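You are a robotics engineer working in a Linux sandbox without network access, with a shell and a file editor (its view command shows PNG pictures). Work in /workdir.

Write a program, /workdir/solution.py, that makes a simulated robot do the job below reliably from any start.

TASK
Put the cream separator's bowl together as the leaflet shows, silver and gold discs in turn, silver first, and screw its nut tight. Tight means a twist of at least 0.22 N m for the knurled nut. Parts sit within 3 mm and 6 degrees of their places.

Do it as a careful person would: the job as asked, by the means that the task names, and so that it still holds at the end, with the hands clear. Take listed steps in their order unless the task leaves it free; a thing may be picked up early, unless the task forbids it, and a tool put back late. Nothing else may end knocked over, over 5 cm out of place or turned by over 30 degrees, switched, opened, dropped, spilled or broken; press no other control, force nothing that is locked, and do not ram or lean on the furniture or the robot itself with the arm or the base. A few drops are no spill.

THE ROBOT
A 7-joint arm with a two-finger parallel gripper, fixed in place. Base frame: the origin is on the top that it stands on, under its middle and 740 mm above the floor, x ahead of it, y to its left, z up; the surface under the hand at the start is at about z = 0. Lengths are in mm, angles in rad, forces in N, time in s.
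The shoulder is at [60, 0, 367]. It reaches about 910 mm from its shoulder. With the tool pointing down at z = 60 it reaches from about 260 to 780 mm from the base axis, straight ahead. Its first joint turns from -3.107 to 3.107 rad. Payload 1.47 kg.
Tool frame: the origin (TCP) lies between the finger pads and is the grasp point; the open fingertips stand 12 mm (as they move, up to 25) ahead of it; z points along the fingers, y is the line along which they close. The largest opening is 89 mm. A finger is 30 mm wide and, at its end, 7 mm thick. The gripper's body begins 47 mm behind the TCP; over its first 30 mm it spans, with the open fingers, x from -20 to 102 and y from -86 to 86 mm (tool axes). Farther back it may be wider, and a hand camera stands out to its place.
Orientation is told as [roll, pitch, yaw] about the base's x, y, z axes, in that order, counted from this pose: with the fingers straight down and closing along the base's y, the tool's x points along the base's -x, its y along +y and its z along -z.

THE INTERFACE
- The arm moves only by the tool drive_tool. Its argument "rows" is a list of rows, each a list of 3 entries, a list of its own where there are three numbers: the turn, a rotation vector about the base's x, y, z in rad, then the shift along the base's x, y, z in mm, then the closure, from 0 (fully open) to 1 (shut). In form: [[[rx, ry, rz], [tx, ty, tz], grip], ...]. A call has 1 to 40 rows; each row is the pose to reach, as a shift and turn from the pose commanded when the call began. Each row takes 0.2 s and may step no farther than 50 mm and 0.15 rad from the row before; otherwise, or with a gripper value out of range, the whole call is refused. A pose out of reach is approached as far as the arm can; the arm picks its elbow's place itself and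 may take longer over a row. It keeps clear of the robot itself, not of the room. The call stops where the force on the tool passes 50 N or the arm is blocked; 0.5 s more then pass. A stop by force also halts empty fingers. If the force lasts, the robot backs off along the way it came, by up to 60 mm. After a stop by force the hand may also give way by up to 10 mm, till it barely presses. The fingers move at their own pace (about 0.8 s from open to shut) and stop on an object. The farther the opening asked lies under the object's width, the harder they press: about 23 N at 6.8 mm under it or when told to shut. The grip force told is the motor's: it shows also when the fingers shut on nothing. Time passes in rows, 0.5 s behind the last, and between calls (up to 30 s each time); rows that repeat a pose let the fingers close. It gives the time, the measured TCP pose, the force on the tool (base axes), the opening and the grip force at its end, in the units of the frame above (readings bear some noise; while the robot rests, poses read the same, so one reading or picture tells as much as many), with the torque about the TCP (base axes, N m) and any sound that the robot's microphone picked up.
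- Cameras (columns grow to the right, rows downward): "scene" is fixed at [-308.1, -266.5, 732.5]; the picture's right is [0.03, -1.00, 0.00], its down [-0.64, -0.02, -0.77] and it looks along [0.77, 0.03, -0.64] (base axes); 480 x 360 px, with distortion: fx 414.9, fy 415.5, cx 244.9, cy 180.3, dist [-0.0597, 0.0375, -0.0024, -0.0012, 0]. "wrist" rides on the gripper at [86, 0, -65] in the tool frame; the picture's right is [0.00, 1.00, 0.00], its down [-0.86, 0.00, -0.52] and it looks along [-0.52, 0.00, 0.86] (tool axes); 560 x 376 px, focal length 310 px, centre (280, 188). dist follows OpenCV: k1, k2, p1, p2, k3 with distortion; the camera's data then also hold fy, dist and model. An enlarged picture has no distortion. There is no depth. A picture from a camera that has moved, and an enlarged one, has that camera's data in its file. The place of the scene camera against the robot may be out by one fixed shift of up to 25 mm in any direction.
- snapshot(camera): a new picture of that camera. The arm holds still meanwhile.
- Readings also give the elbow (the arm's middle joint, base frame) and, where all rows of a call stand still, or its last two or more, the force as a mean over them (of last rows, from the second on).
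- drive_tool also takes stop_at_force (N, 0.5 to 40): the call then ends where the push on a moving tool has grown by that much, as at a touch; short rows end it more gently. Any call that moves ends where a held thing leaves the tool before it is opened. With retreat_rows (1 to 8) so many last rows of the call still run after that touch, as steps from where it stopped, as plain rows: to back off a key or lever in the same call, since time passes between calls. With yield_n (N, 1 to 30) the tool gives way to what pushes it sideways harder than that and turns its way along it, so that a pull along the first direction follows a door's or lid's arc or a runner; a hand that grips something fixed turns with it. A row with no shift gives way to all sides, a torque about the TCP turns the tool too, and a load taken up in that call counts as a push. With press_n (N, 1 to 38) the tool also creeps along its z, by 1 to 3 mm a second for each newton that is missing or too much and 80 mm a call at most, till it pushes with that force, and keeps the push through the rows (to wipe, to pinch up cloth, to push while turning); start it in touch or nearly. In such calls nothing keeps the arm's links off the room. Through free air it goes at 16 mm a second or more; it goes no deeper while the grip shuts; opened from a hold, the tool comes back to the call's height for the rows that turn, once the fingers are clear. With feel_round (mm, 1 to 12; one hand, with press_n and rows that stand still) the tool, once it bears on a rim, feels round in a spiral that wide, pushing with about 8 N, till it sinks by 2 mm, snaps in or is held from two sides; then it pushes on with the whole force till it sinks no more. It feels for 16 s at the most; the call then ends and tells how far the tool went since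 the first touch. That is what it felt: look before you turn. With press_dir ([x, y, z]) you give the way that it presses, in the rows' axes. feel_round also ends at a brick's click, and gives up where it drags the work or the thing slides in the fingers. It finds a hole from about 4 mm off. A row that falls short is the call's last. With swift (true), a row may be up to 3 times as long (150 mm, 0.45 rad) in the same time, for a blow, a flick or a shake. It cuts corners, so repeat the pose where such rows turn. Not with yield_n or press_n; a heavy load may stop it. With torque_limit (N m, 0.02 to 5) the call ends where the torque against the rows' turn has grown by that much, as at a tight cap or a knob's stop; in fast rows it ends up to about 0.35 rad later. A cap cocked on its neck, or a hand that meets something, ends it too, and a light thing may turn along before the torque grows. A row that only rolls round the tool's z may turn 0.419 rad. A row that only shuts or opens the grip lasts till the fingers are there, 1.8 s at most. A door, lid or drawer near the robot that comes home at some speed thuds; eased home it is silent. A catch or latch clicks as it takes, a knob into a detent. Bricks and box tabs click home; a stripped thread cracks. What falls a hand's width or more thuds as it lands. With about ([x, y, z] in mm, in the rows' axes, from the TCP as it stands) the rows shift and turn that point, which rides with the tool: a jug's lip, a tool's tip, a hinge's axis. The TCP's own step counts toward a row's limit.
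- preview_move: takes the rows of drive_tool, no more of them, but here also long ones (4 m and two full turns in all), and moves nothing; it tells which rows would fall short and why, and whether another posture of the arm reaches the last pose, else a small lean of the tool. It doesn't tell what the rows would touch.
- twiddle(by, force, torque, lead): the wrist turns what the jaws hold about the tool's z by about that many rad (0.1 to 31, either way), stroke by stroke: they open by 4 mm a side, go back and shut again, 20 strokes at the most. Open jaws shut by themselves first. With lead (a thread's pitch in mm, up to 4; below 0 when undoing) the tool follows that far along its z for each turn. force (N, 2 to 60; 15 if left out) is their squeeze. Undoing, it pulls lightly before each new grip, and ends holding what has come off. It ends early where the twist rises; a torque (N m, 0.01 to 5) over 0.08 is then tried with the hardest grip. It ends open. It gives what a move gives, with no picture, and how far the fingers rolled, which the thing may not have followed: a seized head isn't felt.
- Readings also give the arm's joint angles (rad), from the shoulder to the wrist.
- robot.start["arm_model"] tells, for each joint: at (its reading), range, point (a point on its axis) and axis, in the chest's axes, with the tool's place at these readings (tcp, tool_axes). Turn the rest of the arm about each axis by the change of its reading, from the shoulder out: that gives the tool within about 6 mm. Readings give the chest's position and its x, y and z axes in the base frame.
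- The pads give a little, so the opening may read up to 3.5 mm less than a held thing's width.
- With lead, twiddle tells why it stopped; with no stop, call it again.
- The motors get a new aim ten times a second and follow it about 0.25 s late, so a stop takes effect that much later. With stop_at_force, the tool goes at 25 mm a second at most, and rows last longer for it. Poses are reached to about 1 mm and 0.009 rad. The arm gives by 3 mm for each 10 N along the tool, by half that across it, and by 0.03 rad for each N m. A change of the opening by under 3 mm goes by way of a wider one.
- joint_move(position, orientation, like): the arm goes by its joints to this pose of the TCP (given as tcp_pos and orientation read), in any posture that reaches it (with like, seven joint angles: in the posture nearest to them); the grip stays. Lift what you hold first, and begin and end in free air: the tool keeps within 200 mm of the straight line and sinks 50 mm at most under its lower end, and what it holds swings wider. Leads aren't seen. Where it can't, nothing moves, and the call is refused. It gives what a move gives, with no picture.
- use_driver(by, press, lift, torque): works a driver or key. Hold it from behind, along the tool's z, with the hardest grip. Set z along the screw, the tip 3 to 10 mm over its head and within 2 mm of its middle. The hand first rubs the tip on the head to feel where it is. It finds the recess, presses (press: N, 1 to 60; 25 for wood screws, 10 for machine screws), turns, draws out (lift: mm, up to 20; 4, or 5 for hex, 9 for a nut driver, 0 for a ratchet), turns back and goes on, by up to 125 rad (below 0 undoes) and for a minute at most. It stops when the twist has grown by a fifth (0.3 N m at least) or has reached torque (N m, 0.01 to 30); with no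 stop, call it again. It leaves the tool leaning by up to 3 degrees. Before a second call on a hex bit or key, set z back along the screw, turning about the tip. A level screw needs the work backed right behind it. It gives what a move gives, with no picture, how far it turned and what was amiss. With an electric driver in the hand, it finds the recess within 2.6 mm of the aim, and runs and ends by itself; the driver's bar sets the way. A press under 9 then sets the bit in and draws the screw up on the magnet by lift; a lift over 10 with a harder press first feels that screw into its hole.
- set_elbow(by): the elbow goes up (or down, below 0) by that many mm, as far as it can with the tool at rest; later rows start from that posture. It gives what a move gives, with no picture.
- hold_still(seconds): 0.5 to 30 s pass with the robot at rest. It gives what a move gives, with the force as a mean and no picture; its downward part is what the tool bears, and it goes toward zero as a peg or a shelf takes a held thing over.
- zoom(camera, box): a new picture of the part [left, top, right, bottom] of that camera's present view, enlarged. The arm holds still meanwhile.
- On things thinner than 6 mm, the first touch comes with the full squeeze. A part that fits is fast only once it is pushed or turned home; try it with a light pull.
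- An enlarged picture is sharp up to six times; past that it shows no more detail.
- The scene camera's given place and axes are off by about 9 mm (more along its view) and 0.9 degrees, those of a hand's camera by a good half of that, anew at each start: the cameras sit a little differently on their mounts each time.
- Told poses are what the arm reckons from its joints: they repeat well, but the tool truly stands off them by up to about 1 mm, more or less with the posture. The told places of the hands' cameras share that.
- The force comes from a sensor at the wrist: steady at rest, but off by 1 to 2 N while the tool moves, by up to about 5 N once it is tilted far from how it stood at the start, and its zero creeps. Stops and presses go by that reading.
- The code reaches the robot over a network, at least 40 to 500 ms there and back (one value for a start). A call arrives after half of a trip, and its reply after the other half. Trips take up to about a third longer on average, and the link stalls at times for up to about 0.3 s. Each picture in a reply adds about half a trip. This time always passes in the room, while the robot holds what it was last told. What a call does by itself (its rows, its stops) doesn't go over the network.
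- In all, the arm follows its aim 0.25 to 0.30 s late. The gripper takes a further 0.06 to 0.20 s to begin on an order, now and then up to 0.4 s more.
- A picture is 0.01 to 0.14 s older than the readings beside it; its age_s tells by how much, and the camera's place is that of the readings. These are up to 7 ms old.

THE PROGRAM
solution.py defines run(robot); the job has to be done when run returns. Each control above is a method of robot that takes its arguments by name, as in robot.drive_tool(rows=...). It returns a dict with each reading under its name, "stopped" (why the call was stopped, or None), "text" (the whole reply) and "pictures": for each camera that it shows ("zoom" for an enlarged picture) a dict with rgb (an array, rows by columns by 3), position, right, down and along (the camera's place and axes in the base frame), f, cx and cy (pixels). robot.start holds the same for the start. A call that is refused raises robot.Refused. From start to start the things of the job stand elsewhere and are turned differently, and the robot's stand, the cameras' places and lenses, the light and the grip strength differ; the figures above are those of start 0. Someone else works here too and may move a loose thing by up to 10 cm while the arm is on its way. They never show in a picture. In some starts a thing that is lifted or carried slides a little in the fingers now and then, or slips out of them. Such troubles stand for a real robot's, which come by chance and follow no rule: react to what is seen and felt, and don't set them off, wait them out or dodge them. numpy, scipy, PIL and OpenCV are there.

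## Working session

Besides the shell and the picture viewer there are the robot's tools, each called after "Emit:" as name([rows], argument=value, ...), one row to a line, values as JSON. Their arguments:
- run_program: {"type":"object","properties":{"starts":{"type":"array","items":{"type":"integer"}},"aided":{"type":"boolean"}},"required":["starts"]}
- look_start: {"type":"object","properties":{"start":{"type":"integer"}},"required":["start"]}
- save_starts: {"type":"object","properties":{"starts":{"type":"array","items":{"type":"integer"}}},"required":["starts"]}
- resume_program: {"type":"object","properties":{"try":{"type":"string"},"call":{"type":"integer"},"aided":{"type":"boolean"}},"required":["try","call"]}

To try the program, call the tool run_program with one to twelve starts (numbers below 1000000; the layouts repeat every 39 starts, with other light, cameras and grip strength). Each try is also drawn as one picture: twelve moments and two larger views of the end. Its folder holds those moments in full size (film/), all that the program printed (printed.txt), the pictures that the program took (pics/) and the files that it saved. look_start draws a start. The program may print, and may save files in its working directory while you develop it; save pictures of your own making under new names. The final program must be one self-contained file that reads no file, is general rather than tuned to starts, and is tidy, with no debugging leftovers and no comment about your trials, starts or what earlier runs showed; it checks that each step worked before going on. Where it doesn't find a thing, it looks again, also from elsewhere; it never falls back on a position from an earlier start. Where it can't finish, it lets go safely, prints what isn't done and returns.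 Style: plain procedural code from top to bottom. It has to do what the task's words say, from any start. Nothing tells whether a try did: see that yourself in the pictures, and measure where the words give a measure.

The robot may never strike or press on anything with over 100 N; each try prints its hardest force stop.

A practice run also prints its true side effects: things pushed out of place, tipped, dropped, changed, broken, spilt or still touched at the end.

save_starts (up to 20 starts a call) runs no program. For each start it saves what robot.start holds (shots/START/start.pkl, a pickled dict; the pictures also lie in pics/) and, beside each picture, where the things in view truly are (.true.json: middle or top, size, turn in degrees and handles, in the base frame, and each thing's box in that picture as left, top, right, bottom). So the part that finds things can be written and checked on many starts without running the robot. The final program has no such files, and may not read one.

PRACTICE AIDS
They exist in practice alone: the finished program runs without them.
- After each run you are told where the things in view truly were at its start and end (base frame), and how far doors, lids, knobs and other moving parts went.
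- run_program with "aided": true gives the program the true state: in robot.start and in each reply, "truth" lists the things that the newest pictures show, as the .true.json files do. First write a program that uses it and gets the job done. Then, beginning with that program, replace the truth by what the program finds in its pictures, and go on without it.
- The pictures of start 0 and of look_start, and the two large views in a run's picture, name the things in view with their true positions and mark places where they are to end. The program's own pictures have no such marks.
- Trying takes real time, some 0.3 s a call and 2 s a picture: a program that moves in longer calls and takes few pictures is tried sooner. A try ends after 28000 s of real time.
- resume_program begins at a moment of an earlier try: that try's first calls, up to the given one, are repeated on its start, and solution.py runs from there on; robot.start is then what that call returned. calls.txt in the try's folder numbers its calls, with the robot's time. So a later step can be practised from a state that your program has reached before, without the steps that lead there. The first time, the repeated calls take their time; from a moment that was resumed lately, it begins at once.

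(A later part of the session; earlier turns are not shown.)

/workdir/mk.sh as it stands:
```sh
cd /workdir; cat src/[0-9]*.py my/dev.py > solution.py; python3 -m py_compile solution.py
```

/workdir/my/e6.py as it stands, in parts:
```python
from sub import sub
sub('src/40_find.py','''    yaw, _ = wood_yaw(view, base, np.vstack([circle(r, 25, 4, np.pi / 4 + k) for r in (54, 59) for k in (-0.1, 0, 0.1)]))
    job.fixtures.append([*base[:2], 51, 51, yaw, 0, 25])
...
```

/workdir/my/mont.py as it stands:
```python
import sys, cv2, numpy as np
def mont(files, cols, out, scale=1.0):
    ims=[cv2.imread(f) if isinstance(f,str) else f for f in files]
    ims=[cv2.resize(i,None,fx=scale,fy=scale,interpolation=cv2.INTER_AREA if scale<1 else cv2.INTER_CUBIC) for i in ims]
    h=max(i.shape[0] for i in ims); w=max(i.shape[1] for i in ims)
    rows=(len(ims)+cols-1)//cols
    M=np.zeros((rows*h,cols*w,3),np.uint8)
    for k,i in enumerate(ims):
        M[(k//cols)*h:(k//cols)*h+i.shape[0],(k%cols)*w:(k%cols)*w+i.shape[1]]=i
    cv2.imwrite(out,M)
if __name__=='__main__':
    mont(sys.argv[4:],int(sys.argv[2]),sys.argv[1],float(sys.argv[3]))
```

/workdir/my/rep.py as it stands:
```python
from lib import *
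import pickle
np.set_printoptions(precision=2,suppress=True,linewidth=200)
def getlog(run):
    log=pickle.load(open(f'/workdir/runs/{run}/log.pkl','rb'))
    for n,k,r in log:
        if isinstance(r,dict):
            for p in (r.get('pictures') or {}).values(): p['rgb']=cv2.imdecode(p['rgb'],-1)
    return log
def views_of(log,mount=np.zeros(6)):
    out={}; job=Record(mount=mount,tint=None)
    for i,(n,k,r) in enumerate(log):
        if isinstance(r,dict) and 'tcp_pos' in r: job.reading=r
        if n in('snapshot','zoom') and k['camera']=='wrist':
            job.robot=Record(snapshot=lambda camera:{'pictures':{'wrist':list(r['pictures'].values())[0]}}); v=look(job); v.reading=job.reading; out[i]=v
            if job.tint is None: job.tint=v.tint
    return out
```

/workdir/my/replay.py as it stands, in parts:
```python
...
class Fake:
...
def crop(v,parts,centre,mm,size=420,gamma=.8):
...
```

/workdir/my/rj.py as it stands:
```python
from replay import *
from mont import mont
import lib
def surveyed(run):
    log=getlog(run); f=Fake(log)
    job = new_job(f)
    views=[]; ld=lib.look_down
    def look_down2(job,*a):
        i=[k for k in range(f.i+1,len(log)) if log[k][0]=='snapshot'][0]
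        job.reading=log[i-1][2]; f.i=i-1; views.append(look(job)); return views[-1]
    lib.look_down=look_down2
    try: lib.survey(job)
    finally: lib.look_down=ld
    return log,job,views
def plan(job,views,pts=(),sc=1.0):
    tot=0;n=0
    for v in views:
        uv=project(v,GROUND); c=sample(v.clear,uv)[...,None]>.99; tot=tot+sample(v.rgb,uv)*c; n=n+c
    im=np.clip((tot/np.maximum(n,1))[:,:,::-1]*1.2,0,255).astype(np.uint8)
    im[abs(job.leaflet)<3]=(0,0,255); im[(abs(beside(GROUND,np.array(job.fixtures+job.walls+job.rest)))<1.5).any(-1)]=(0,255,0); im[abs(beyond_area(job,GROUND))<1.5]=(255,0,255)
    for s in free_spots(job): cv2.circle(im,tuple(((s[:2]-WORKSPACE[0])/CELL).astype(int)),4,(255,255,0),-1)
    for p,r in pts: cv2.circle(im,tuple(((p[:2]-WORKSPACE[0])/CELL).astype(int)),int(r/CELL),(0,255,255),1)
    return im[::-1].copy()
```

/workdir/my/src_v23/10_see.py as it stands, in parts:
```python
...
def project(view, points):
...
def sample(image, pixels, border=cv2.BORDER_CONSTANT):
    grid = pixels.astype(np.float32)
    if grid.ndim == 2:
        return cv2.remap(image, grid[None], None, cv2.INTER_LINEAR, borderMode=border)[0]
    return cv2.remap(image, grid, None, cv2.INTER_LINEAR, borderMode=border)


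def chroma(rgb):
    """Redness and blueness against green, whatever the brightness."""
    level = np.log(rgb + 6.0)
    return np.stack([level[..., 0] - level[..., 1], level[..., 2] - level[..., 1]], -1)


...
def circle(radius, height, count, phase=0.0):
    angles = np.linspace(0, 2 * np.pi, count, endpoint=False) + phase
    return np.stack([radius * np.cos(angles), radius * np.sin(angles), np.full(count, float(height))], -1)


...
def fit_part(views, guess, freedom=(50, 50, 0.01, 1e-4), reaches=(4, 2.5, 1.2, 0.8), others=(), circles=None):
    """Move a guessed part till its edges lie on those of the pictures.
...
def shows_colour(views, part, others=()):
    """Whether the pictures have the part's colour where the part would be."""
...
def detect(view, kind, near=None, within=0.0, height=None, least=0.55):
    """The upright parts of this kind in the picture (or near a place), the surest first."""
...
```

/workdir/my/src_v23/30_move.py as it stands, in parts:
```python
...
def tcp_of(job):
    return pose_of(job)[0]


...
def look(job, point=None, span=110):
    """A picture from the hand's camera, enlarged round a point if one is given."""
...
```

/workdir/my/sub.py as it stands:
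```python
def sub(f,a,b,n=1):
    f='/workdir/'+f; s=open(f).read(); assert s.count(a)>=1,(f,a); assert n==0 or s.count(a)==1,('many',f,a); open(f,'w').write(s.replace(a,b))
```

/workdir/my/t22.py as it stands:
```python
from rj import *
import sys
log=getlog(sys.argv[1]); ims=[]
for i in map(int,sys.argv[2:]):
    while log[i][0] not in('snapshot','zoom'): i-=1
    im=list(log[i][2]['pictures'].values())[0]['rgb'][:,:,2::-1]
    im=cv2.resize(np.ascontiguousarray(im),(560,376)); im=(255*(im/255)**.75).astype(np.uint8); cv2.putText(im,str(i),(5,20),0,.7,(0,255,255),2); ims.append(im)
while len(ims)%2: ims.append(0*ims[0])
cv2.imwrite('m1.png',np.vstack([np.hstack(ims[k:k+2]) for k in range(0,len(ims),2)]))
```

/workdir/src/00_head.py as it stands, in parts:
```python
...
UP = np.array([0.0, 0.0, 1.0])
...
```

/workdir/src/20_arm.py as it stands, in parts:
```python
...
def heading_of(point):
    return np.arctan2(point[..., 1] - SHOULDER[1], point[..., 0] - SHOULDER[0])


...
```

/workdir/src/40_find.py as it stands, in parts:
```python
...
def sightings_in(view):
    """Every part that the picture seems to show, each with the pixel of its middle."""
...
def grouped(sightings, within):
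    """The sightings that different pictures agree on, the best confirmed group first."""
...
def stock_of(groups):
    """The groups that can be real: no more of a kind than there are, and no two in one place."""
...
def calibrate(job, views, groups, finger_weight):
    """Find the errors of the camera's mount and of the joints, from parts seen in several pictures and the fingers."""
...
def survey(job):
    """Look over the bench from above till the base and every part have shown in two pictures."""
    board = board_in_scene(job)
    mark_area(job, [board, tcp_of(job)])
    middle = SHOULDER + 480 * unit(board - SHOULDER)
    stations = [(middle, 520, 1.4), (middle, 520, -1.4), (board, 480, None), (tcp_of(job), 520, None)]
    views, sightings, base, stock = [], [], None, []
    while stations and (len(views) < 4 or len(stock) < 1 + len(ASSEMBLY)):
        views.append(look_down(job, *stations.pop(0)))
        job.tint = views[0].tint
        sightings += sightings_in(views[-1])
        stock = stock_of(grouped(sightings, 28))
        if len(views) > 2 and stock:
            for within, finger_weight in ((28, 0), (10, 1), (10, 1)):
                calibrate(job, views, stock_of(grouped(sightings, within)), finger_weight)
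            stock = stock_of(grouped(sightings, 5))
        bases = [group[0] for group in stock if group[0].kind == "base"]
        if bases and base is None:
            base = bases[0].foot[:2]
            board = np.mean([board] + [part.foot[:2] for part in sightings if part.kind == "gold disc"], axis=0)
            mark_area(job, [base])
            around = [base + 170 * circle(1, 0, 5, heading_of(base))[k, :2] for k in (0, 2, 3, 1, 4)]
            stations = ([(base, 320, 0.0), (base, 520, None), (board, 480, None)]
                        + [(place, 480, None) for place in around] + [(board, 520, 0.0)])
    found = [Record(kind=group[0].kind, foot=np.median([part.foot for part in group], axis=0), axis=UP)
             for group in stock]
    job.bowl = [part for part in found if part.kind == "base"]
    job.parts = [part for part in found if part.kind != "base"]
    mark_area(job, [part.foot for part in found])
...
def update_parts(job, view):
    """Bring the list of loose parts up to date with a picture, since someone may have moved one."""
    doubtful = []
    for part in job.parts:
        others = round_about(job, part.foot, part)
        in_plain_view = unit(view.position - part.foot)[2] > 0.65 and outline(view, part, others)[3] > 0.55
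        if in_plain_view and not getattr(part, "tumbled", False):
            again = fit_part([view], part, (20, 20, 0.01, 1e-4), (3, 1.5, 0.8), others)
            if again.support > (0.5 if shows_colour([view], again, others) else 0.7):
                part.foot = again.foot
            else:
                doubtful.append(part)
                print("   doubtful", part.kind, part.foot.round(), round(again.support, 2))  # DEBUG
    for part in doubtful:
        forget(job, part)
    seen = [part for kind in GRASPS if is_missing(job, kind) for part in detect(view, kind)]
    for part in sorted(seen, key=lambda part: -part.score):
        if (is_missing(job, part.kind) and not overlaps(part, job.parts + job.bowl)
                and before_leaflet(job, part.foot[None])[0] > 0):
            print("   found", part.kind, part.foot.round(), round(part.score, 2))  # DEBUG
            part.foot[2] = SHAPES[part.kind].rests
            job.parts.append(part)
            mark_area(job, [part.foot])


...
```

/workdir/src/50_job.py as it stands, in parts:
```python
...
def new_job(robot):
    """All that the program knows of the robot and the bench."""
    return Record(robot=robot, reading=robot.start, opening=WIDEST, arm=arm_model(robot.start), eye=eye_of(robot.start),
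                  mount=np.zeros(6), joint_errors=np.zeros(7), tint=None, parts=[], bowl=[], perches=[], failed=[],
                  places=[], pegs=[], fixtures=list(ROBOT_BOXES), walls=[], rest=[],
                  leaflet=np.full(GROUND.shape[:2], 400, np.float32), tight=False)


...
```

View /workdir/runs/027_start130/film.png

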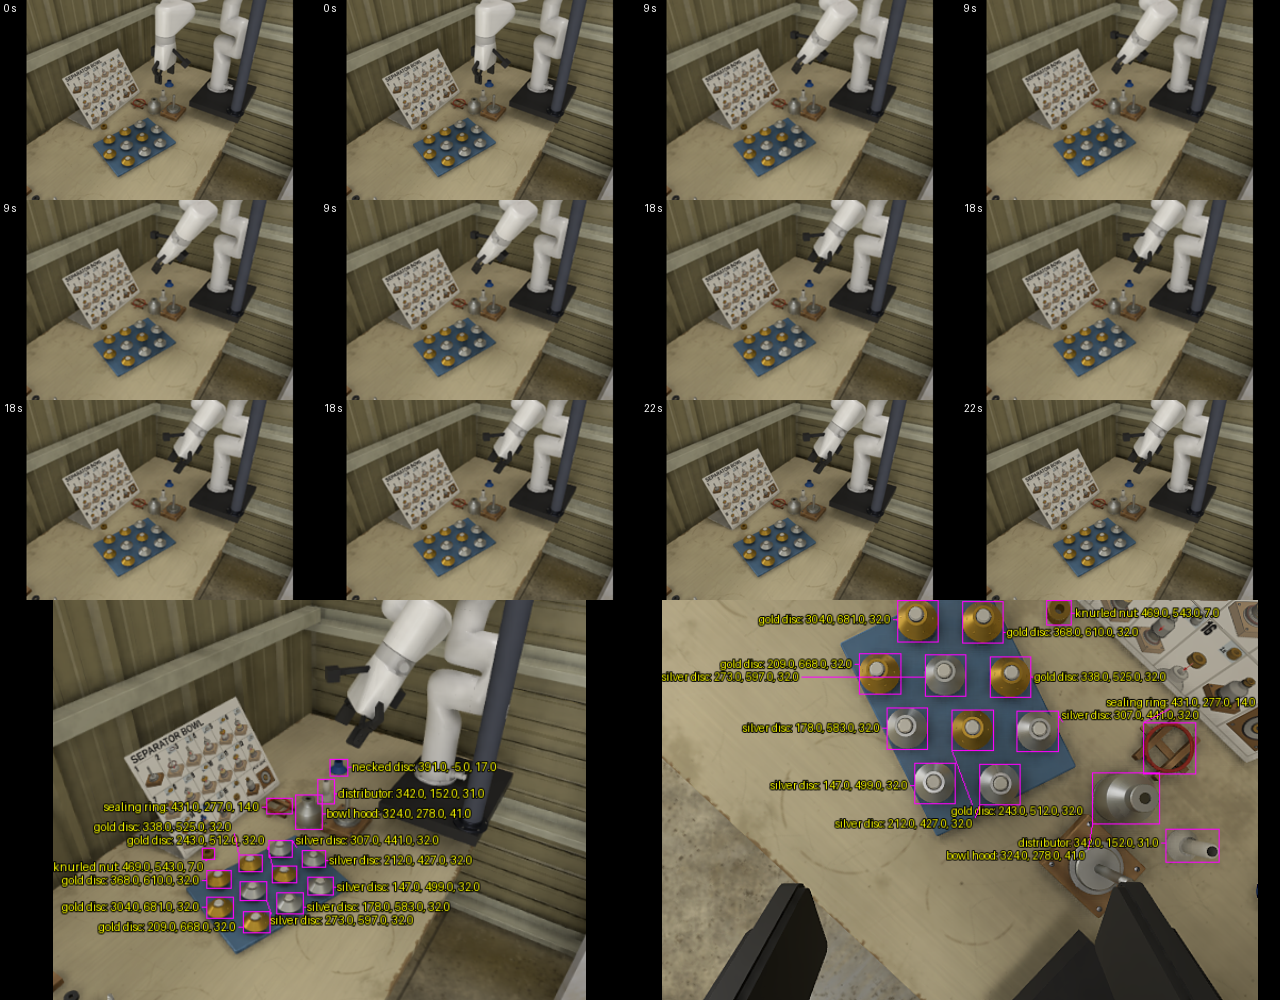

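```bash
cd /workdir/my; python t22.py 027_start130 2 4 6 8; cp m1.png m2.png; python t22.py 027_start132 41 52 ; cat replay.py; cat lib.py | head -20
```

```text
"""Replay a logged try offline (open loop) with hooks on fit_part."""
import lib
from rep import *
G=lib.__dict__
class End(Exception): pass
class Fake:
    def __init__(s,log): s.log,s.i,s.start=log,0,log[0][2]
    class Refused(Exception): pass
    def __getattr__(s,name):
        def call(**k):
            s.i+=1
            if s.i>=len(s.log) or s.log[s.i][0]!=name: raise End(f'{s.i} {name}')
            r=s.log[s.i][2]
            if isinstance(r,str): raise s.Refused(r)
            return r
        return call
def crop(v,parts,centre,mm,size=420,gamma=.8):
    c=project(v,centre); sc=size/(mm*v.f[0]/((centre-v.position)@v.axes[2])); h=size/2/sc
    A=np.float32([[sc,0,-(c[0]-h)*sc],[0,sc,-(c[1]-h)*sc]])
    im=cv2.warpAffine(v.rgb[:,:,::-1]*(.7+.3*v.clear[...,None]),A,(size,size),flags=cv2.INTER_CUBIC)
    im=((im.clip(0,255)/255)**gamma*255).astype(np.uint8)
    for p,others,circles in parts:
        pts=outline(v,p,others,circles)[0]
        if len(pts):
          for u in project(v,pts): cv2.circle(im,tuple((A@np.r_[u,1]*16).round().astype(int)),16,(0,0,255),-1,cv2.LINE_AA,4)
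    return im
def replay(run,quiet=True):
    log=getlog(run); f=Fake(log); fits=[]; orig=G['fit_part']
    def hook(view,guess,freedom=(50,50,.01,1e-4),reaches=(4,2.5,1.2,.8),others=(),circles=None):
        p=orig(view,guess,freedom,reaches,others,circles)
        fits.append(Record(i=f.i,view=view,guess=Record(**vars(guess)),part=Record(**vars(p)),others=list(others),circles=circles,caller=sys._getframe(1).f_code.co_name)); return p
    G['fit_part']=hook
    if quiet: G['print']=lambda *a,**k:None
    try: G['run'](f)
    except (End,G['Trouble']) as e: print('end',repr(e))
    G['fit_part']=orig
    return log,fits
import glob,sys
sys.path.insert(0,'/workdir/my')
for f in sorted(glob.glob('/workdir/src/[0-9]*.py')): exec(compile(open(f).read(),f,'exec'))
NAMES={'sealing ring':'ring','bowl hood':'hood','knurled nut':'nut'}
def drawp(view,parts,sc=2,gamma=0.75,circles=None):
    im=cv2.resize(view.rgb[:,:,::-1],None,fx=sc,fy=sc,interpolation=cv2.INTER_CUBIC)
    im=np.clip((np.clip(im,0,255)/255.)**gamma*255,0,255).astype(np.uint8)
    for p in parts:
        pts=outline(view,p,circles=circles)[0]
        if not len(pts): continue
        uv=project(view,pts)
        for u,v in uv: cv2.circle(im,(int(((u+.5)*sc-.5)*16),int(((v+.5)*sc-.5)*16)),14,(0,0,255),-1,cv2.LINE_AA,4)
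        cv2.putText(im,f"{p.kind[:4]} {getattr(p,'support',0):.2f}",tuple((uv.mean(0)*sc).astype(int)),0,.45,(0,255,0),1)
    return im
```

View /workdir/my/m2.png

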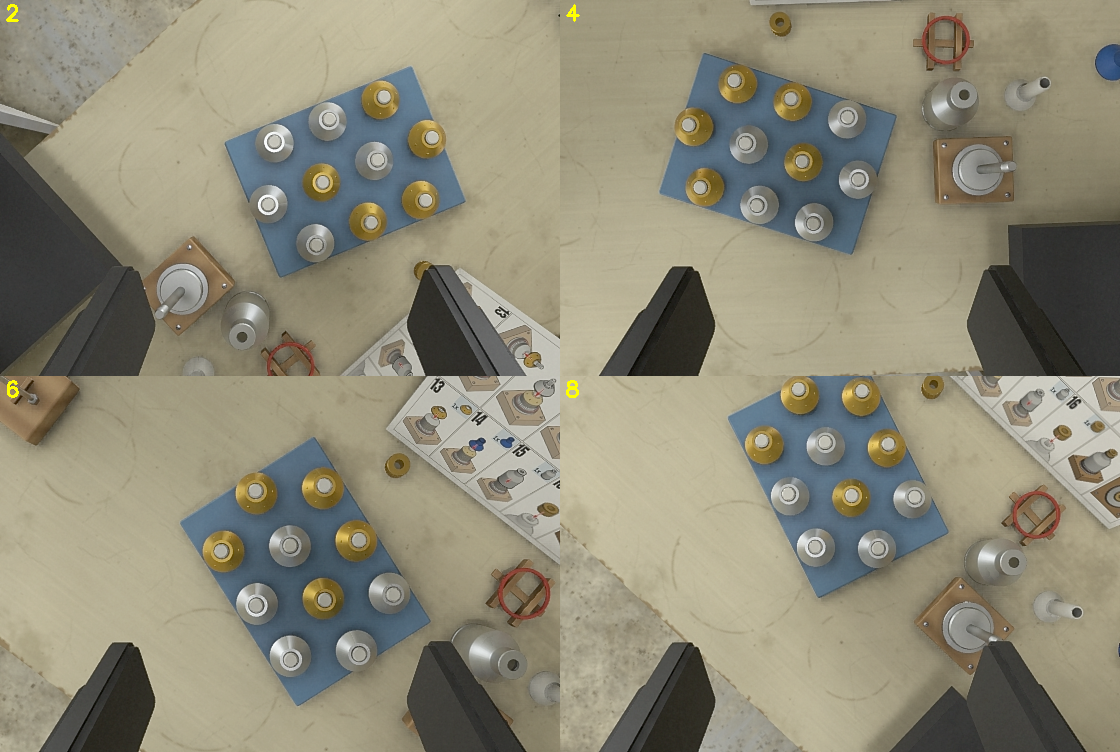

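View /workdir/my/m1.png

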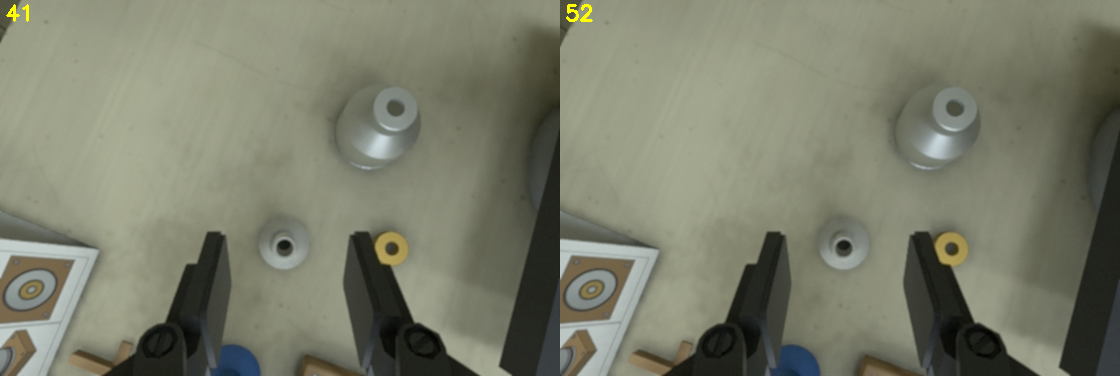

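```bash
cd /workdir/my; cat > t30.py <<'E'
from rj import *
import sys
log=getlog(sys.argv[1]); f=Fake(log); job=new_job(f); views=[]
for i in [k for k in range(1,len(log)) if log[k][0]=='snapshot'][:4]:
    job.reading=log[i-1][2]; f.i=i-1; v=look(job); views.append(v); job.tint=views[0].tint
    print(i, v.tint)
    for p in detect(v,'base',least=0.2): print('   ',p.foot.round(1),round(p.score,2),round(p.support,2),round(p.shown,2))
    sc=lib.shows_colour; lib.shows_colour=lambda *a:True
    for p in detect(v,'base',least=0.45): 
        pts=p.foot+circle(47,25,48); t=chroma(sample(v.rgb,project(v,pts)))-v.tint
        print('  any',p.foot.round(1),round(p.score,2),round(p.support,2),round(p.shown,2),np.median(t,0).round(2))
    lib.shows_colour=sc
E
python t30.py 027_start130
```

```text
2 [ 0.05 -0.22]
    [218.1 241.6  -0.4] 0.49 0.58 0.75
  any [372.8 603.5  -0.9] 0.5 0.69 0.95 [-0.31  0.39]
  any [311.6 293.2   0.7] 0.49 0.44 0.95 [ 0.01 -0.01]
  any [218.1 241.6  -0.4] 0.49 0.58 0.75 [ 0.17 -0.14]
  any [153.1 490.8   0.1] 0.49 0.44 1.0 [-0.3  0.4]
  any [233.8 501.7   0.2] 0.47 0.32 1.0 [-0.32  0.4 ]
4 [ 0.05 -0.22]
    [219.8 248.5  -0.9] 0.59 0.57 0.95
  any [219.8 248.5  -0.9] 0.59 0.57 0.95 [ 0.17 -0.16]
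  any [323.5 195.9   0.4] 0.52 0.56 0.95 [ 0.01 -0.01]
  any [412.6 529.4   0.4] 0.49 0.57 0.96 [ 0.   -0.02]
  any [205.2 453.1  -0.4] 0.47 0.42 1.0 [-0.3   0.37]
  any [154.7 497.3  -0.1] 0.46 0.39 1.0 [-0.31  0.39]
  any [172.4 580.6  -0.5] 0.46 0.46 1.0 [-0.3   0.39]
  any [235.1 509.2   0.3] 0.46 0.31 1.0 [-0.32  0.4 ]
  any [312.7 297.8   0.5] 0.46 0.39 0.95 [ 0.01 -0.01]
  any [315.3 517.3  -0.7] 0.45 0.34 1.0 [-0.29  0.37]
6 [ 0.05 -0.22]
  any [510.9 535.    0.8] 0.49 0.61 0.96 [-0.    0.07]
  any [416.1 557.2  -0.6] 0.48 0.57 0.96 [ 0.01 -0.02]
  any [211.8 659.7   0. ] 0.46 0.33 1.0 [-0.32  0.4 ]
  any [268.3 599.2  -0.3] 0.45 0.42 1.0 [-0.32  0.39]
  any [240.3 527.5  -0.3] 0.45 0.38 1.0 [-0.32  0.39]
  any [197.6 665.7   0.1] 0.45 0.52 1.0 [-0.32  0.39]
8 [ 0.05 -0.22]
    [218.  243.6   1.8] 0.67 1.0 0.52
  any [218.  243.6   1.8] 0.67 1.0 0.52 [ 0.18 -0.16]
  any [146.8 494.7  -0.8] 0.54 0.45 1.0 [-0.3   0.39]
  any [199.7 433.9  -0.5] 0.53 0.55 1.0 [-0.32  0.39]
  any [306.3 297.1   0.8] 0.52 0.47 0.95 [ 0.01 -0.  ]
  any [315.2 195.4   0.3] 0.51 0.54 0.96 [ 0.01 -0.01]
  any [400.9 528.2  -0.8] 0.49 0.57 0.95 [ 0.   -0.02]
```

```bash
cd /workdir/my; cat > t31.py <<'E'
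from rj import *
import sys
log,job,views=surveyed('027_start132')
f=job.robot; ims=[]
for i in (41,52,60):
    job.reading=log[i-1][2]; f.i=i-1; v=look(job)
    part=[p for p in job.parts if p.kind=='distributor'][0]
    for fr,re in (((20,20,.01,1e-4),(3,1.5,.8)),((20,20,2,1e-4),(3,1.5,.8)),((20,20,.01,1e-4),(3,1.5,1.2))):
        a=fit_part([v],part,fr,re); print(i,a.foot.round(1),round(a.support,2),shows_colour([v],a))
    ims.append(crop(v,[(a,(),None)],a.foot+30*UP,100))
cv2.imwrite('m1.png',np.hstack(ims))
E
python t31.py
cat > t32.py <<'E'
from rj import *
log=getlog('027_start130'); f=Fake(log); job=new_job(f); views=[]; sightings=[]
for i in [k for k in range(1,len(log)) if log[k][0]=='snapshot'][:4]:
    job.reading=log[i-1][2]; f.i=i-1; v=look(job); views.append(v); job.tint=views[0].tint
    sightings+=sightings_in(v)
for within, fw in ((28, 0), (10, 1), (10, 1)):
    calibrate(job, views, stock_of(grouped(sightings, within)), fw)
print(job.mount, job.joint_errors)
for g in grouped(sightings,28): print(g[0].kind,[(p.foot[:2].round(1).tolist(),round(p.score,2)) for p in g])
E
python t32.py
```

```text
41 [328.  183.7  -0. ] 0.39 True
41 [327.8 184.1  -2.7] 0.43 True
41 [328.  183.7  -0. ] 0.39 True
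52 [328.  183.9  -0. ] 0.42 True
52 [327.7 184.3  -2.7] 0.56 True
52 [328.  183.9  -0. ] 0.42 True
60 [327.8 183.6  -0. ] 0.46 True
60 [327.7 183.9  -1.7] 0.47 True
60 [327.8 183.6  -0. ] 0.46 True
[-2.22 -1.48  6.64 -0.    0.01  0.  ] [ 0. -0.  0. -0.  0. -0.  0.]
gold disc [([240.5, 514.2], 0.94), ([240.5, 514.4], 0.89), ([240.4, 514.4], 0.86), ([240.2, 514.5], 0.83)]
silver disc [([145.1, 500.6], 0.93), ([145.1, 501.0], 0.9), ([145.2, 501.0], 0.87), ([145.4, 500.9], 0.82)]
gold disc [([206.7, 670.3], 0.9), ([206.4, 670.2], 0.87), ([206.5, 670.4], 0.87), ([206.8, 670.0], 0.86)]
silver disc [([209.8, 429.3], 0.91), ([209.8, 429.8], 0.86), ([209.9, 429.8], 0.85), ([209.8, 429.8], 0.85)]
gold disc [([301.6, 683.3], 0.88), ([301.9, 684.0], 0.87), ([301.9, 683.7], 0.86), ([301.5, 683.7], 0.84)]
silver disc [([175.9, 585.7], 0.9), ([175.7, 585.5], 0.83), ([175.9, 585.6], 0.83), ([176.1, 585.5], 0.82)]
silver disc [([305.1, 443.3], 0.86), ([305.2, 442.6], 0.83), ([305.0, 443.0], 0.83), ([305.3, 443.0], 0.81)]
gold disc [([366.1, 612.1], 0.86), ([366.4, 612.5], 0.85), ([366.0, 612.4], 0.83), ([366.2, 612.5], 0.79)]
silver disc [([271.2, 598.8], 0.85), ([271.1, 598.8], 0.82), ([271.3, 598.8], 0.82), ([271.3, 599.0], 0.8)]
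gold disc [([335.4, 527.9], 0.84), ([335.6, 528.0], 0.8), ([335.8, 527.6], 0.79), ([335.5, 527.9], 0.79)]
nut [([466.3, 545.0], 0.87), ([466.6, 544.8], 0.84), ([466.6, 545.1], 0.81)]
hood [([322.0, 281.1], 0.76), ([321.7, 280.7], 0.74), ([321.7, 281.0], 0.7), ([321.5, 281.0], 0.68)]
ring [([429.2, 279.5], 0.76), ([429.1, 279.0], 0.76), ([429.4, 279.4], 0.75), ([428.2, 279.7], 0.6)]
distributor [([178.9, 586.2], 0.73), ([176.6, 581.2], 0.71), ([176.9, 580.7], 0.7), ([174.8, 580.0], 0.64)]
distributor [([147.4, 499.0], 0.73), ([149.4, 505.0], 0.7), ([147.4, 498.8], 0.62), ([145.5, 499.2], 0.59)]
distributor [([206.7, 431.9], 0.66), ([209.4, 430.8], 0.63), ([211.1, 437.1], 0.6), ([209.4, 432.0], 0.6)]
distributor [([300.5, 444.3], 0.71), ([300.2, 444.8], 0.62), ([298.6, 443.3], 0.58), ([301.3, 450.8], 0.54)]
nut [([243.1, 517.0], 0.72), ([240.3, 508.9], 0.68), ([242.7, 517.2], 0.65)]
distributor [([340.2, 154.2], 0.8), ([340.2, 154.8], 0.73)]
distributor [([267.5, 593.0], 0.63), ([264.8, 594.1], 0.63), ([268.0, 594.4], 0.6)]
base [([217.7, 243.9], 0.67), ([218.2, 249.6], 0.59)]
```

View /workdir/my/m1.png

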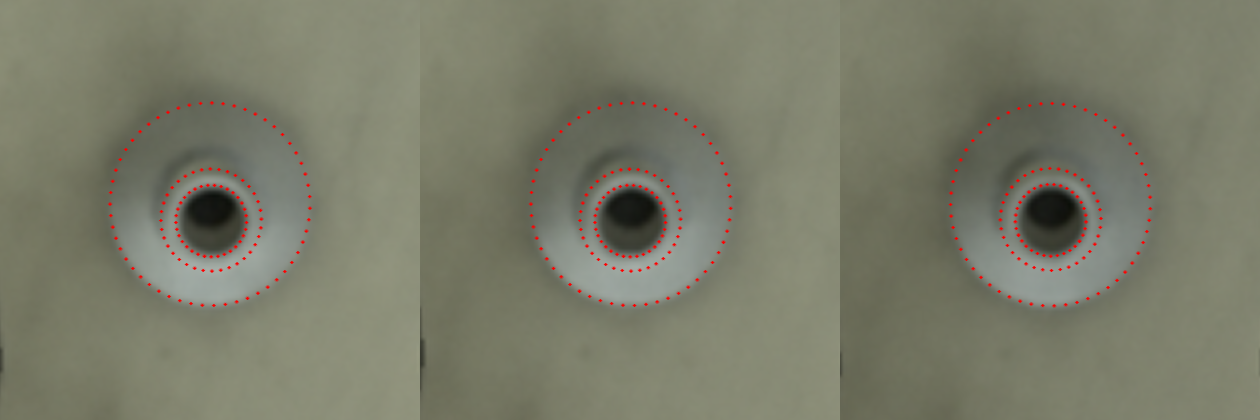

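```bash
cd /workdir/my; cp -r ../src src_v27; cat > e1.py <<'E'
from sub import sub
sub('src/40_find.py','''    stations = [(middle, 520, 1.4), (middle, 520, -1.4), (board, 480, None), (tcp_of(job), 520, None)]
''','''    stations = [(middle, 520, 1.4), (middle, 520, -1.4), (board, 480, None), (tcp_of(job), 520, None)]
    stations += [(middle + offset[:2], 480, None) for offset in circle(220, 0, 6, heading_of(middle))]
''')
sub('src/40_find.py','''        bases = [group[0] for group in stock if group[0].kind == "base"]
        if bases and base is None:
            base = bases[0].foot[:2]
''','''        bases = [group[0] for group in stock if group[0].kind == "base"]
        bases = bases or [part for part in sightings if part.kind == "base" and len(views) > 3]
        if bases and base is None:
            base = max(bases, key=lambda part: part.score).foot[:2]
''')
sub('src/40_find.py','''            if again.support > (0.5 if shows_colour([view], again, others) else 0.7):
                part.foot = again.foot
            else:
''','''            sure = again.support > (0.5 if shows_colour([view], again, others) else 0.7)
            there = [again] if sure else detect(view, part.kind, part.foot, 15, least=0.42)
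            if there:
                part.foot = np.r_[there[0].foot[:2], part.foot[2]]
            else:
''')
E
cat sub.py; python e1.py; cd ..; grep -h "close \[" runs/02[0-7]*/out.txt | awk '{print $(NF-2)}' | sort -n | head -30 | tr '\n' ' '; cd my; python sumr.py 027_start129;python sumr.py 027_start131
```

```text
def sub(f,a,b,n=1):
    f='/workdir/'+f; s=open(f).read(); assert s.count(a)>=1,(f,a); assert n==0 or s.count(a)==1,('many',f,a); open(f,'w').write(s.replace(a,b))
0.01 0.02 0.02 0.04 0.06 0.08 0.16 0.20 0.32 0.33 0.33 0.36 0.41 0.42 0.46 0.46 0.50 0.50 0.51 0.51 0.51 0.52 0.53 0.53 0.54 0.54 0.55 0.55 0.55 0.56 == 027_start129 [10] mount [-2.9 -4.6 -4.2  2.3  3.1  9.2] base [326.  227.5  -0. ] 15 [ 0.  -0.4  1.4 -0.  -1.  -0.
   [13] pick ring at [512.8  99.4  12. ] cost 8.2 depth 0.0 grasp
   [19] DROP ring lift 1 7
   [21] LEFT ring [514. 100. 142.] 0.0 None
   [30]    examine ring [514. 100.  31.] (array([517.8,  96.6,  14.2]), array([-0., -0., -1.]), 0.87)
   [52] pick distributor at [383.8 -11.7  -0. ] cost 2.3 depth 0.
   [58] DROP distributor arc_to 0 10
   [60] LEFT distributor [294. 272. 142.] 0.0 None
   [68]    examine distributor [294. 272.  32.] None
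   [77]    examine distributor [ 74. 452.  32.] None
   [83]    examine distributor [359.  -7.  32.] (array([367.8, -33.8,  30.8]), array([ 0., -0.,  1.]), 0.72)
   [86] pick distributor at [367.5 -33.5  -0. ] cost 2.6 depth 0.
   [94]    held moved [-4.3 -0.7  8.7] tilt [-0.044  0.005 -0.033] 0.73
   [143] pick silver disc at [414.3 429.5  24.2] cost 3.8 depth 0
   [148] DROP silver disc lift 0 6
   [150] LEFT silver disc [414. 430. 142.] 0.0 None
   [160]    examine silver disc [414. 430.  24.] (array([413.5, 429.6,  32.8]), array([-0., -0.,  1.]), 0.91)
   [296] pick gold disc at [608.6 571.   24.2] cost 3.3 depth 0.0
   [301] DROP gold disc lift 2 6
   [303] LEFT gold disc [608. 571. 142.] 0.0 None
   [313]    examine gold disc [608. 571.  24.] (array([568.2, 550.9,  35.8]), array([ 0.92, -0.18,  0.35]), 0.6)
   [320]    examine gold disc [568. 551.  36.] (array([551.4, 554.3,  21.6]), array([ 0.02,  0.04, -1.  ]), 0.99)
   [323] pick gold disc at [551.2 554.   29.9] cost 28.1 depth 0.0 grasp (1, -7, 6, 2.5) z [-0.6  0.  -0.8]
   [326]    close [-1.2  1.6  0. ] 0.36 shown 0.76
   [333] set down at [170. 480.   0.] cost 47.8 z [ 0.93  0.   -0.36] axis [-0.97 -0.05  0.24]
   [335]    lowest 2.5 w 60.0 stopped in row 13: the force on the tool changed 
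   [336]    rolled [197.8, 482.3, 38.5] w 60.0 F [0.1, -0.7, 4.0] None
   [336] LEFT gold disc [187. 482.  28.] 60.0 None
   [345]    examine gold disc [179. 481.  24.] (array([196.5, 475.6,   9. ]), array([-0.  , -0.01,  1.  ]), 0.93)
   [348] pick gold disc at [196.6 475.7   0. ] cost 10.4 depth 0.
   [358] set down at [559.1 495.9  24.2] cost 1.1 z [ 0.61 -0.   -0.79] axis [-0.01 -0.01  1.  ]
   [360]    lowest 24.9 w 58.0 stopped in row 14: the force on the tool changed
   [360] LEFT gold disc [560. 496.  25.] 58.0 stopped in row 14: the force on the tool changed by as much as was asked; the commanded pose now lies on the row's line, as far
   [370]    examine gold disc [560. 496.  24.] (array([559.4, 495.8,  32.7]), array([-0.  , -0.01,  1.  ]), 0.97)
   [392] pick necked disc at [292.4 107.6  -0. ] cost 3.9 depth 0
   [398] DROP necked disc arc_to 3 8
   [400] LEFT necked disc [273. 252. 143.] 0.0 None
   [410]    examine necked disc [273. 252.  27.] None
   [420]    examine necked disc [174.  55.  27.] (array([167.8,  42. ,  37.4]), array([-0.34, -0.08, -0.94]), 0.49)
   [444]    examine necked disc [536.  54.  27.] None
   [456]    examine necked disc [188.  42.  27.] (array([170.2,  43.2,  19.6]), array([-0.21, -0.16,  0.96]), 0.63)
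   [459] pick necked disc at [173.8  45.9   7.9] cost 13.3 depth 
   [462]    close [-1.7 -0.8 -0.1] 0.33 shown 0.74
   [469]    held moved [-0.3  5.5  8. ] tilt [ 0.149 -0.16  -0.108] 0.87
   [469] set down at [350.   0.   0.] cost 1.1 z [-0.66  0.   -0.75] axis [0.09 0.18 0.98]
   [471]    lowest 0.8 w 28.1 stopped in row 14: the force on the tool changed 
   [471] LEFT necked disc [348.  -3.   7.] 28.1 stopped in row 14: the force on the tool changed by as much as was asked; the commanded pose now lies on the row's line, as f
   [480]    examine necked disc [350.   0.  27.] (array([350. ,   0.6,  17.7]), array([-0.,  0.,  1.]), 0.91)
   [502] pick hood at [423.1 150.5   0. ] cost 1.5 depth 0.0 gras
   [508] LEFT hood [423. 149.  24.] 0.0 stopped in row 1: the held thing left the tool; the commanded pose is now the measured one
   [517]    examine hood [423. 150.  47.] (array([419.4, 151. ,  40.9]), array([0.02, 0.01, 1.  ]), 0.65)
   [538] pick nut at [697.3 309.2   0. ] cost 2.0 depth 0.0 grasp
   [544] DROP nut arc_to 6 13
   [546] LEFT nut [295. 195. 142.] 0.0 None
   [555]    examine nut [295. 195.  24.] None
   [563]    examine nut [608. 280.  20.] (array([613.6, 281.5,   8.1]), array([-0.  , -0.02, -1.  ]), 0.94)
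   [566] pick nut at [613.7 281.4   0. ] cost 0.5 depth 0.0 grasp
   [579]    nut on [325.1, 226.2, 152.6] [325.9 226.9 126.9] [-1.2, 0.4, 6.8] 33.5 
   OK
== 027_start131 [10] mount [  8.3   1.9 -15.6  -3.2  -0.2  13.7] base [396.8 158.2  -0. ] 15 [-0.   0.3  1.4 -0.6  3
   [13] pick ring at [476.  -43.3  12. ] cost 7.3 depth 0.0 grasp
   [19] DROP ring lift 1 7
   [21] LEFT ring [476. -43. 142.] 0.0 None
   [30]    examine ring [476. -43.  31.] (array([479.3, -46.6,  14.3]), array([-0.02, -0.02,  1.  ]), 0.81)
   [52] pick distributor at [281.1 -23.4  -0. ] cost 3.8 depth 0.
   [57] DROP distributor lift 0 7
   [59] LEFT distributor [282. -24. 142.] 0.0 None
   [67]    examine distributor [282. -24.  32.] (array([277.8, -26.1,  30.5]), array([-0.01, -0.01,  1.  ]), 0.76)
   [261] pick gold disc at [650.9 484.8  24.2] cost 3.4 depth 0.0
   [266] DROP gold disc lift 1 6
   [268] LEFT gold disc [650. 485. 142.] 0.0 None
   [278]    examine gold disc [650. 485.  24.] (array([650.3, 485.6,  32.9]), array([-0.01, -0.01,  1.  ]), 0.92)
   [301] pick necked disc at [301.3  91.9  -0. ] cost 3.4 depth 0
   [307] DROP necked disc arc_to 0 5
   [309] LEFT necked disc [408. 101. 142.] 0.0 None
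   [318]    examine necked disc [408. 101.  27.] None
   [327]    examine necked disc [319. -65.  27.] (array([312.5, -78.4,  17.8]), array([-0.01,  0.01,  1.  ]), 0.87)
   [349] pick hood at [507.5  90.2   0. ] cost 1.5 depth 0.0 gras
   [351]    close [-0.7  1.5 -0. ] 0.01 shown 0.54
   [360]    examine hood [507.  90.  47.] None
   [368]    examine hood [565.  29.  47.] (array([567.6,  10.2,  43. ]), array([0., 0., 1.]), 0.65)
   [371] pick hood at [567.6  10.1   0. ] cost 1.4 depth 0.0 gras
   [376] DROP hood lift 0 7
   [378] LEFT hood [568.   9. 142.] 0.0 None
   [386]    examine hood [568.   9.  47.] (array([561.7,  12.6,  42.6]), array([0.  , 0.01, 1.  ]), 0.66)
   [408] pick nut at [ 437. -163.    0.] cost 1.7 depth 0.0 grasp
   [414] DROP nut arc_to 2 10
   [416] LEFT nut [357. 135. 142.] 0.0 None
   [425]    examine nut [357. 135.  24.] None
   [433]    examine nut [410. -61.  20.] (array([410.6, -66.5,   8.7]), array([-0.02,  0.  , -1.  ]), 0.93)
   [436] pick nut at [410.  -65.8   0. ] cost 5.1 depth 0.0 grasp
   [445]    spindle [-0.8 -1.2  0. ] 0.32
   [449]    nut on [394.2, 155.4, 152.1] [396.5 157.4 126.8] [-4.7, 2.2, 4.8] 32.3 
   OK
```

```bash
cd /workdir; sh mk.sh; grep -c _take_hold solution.py
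```

```text
0
```

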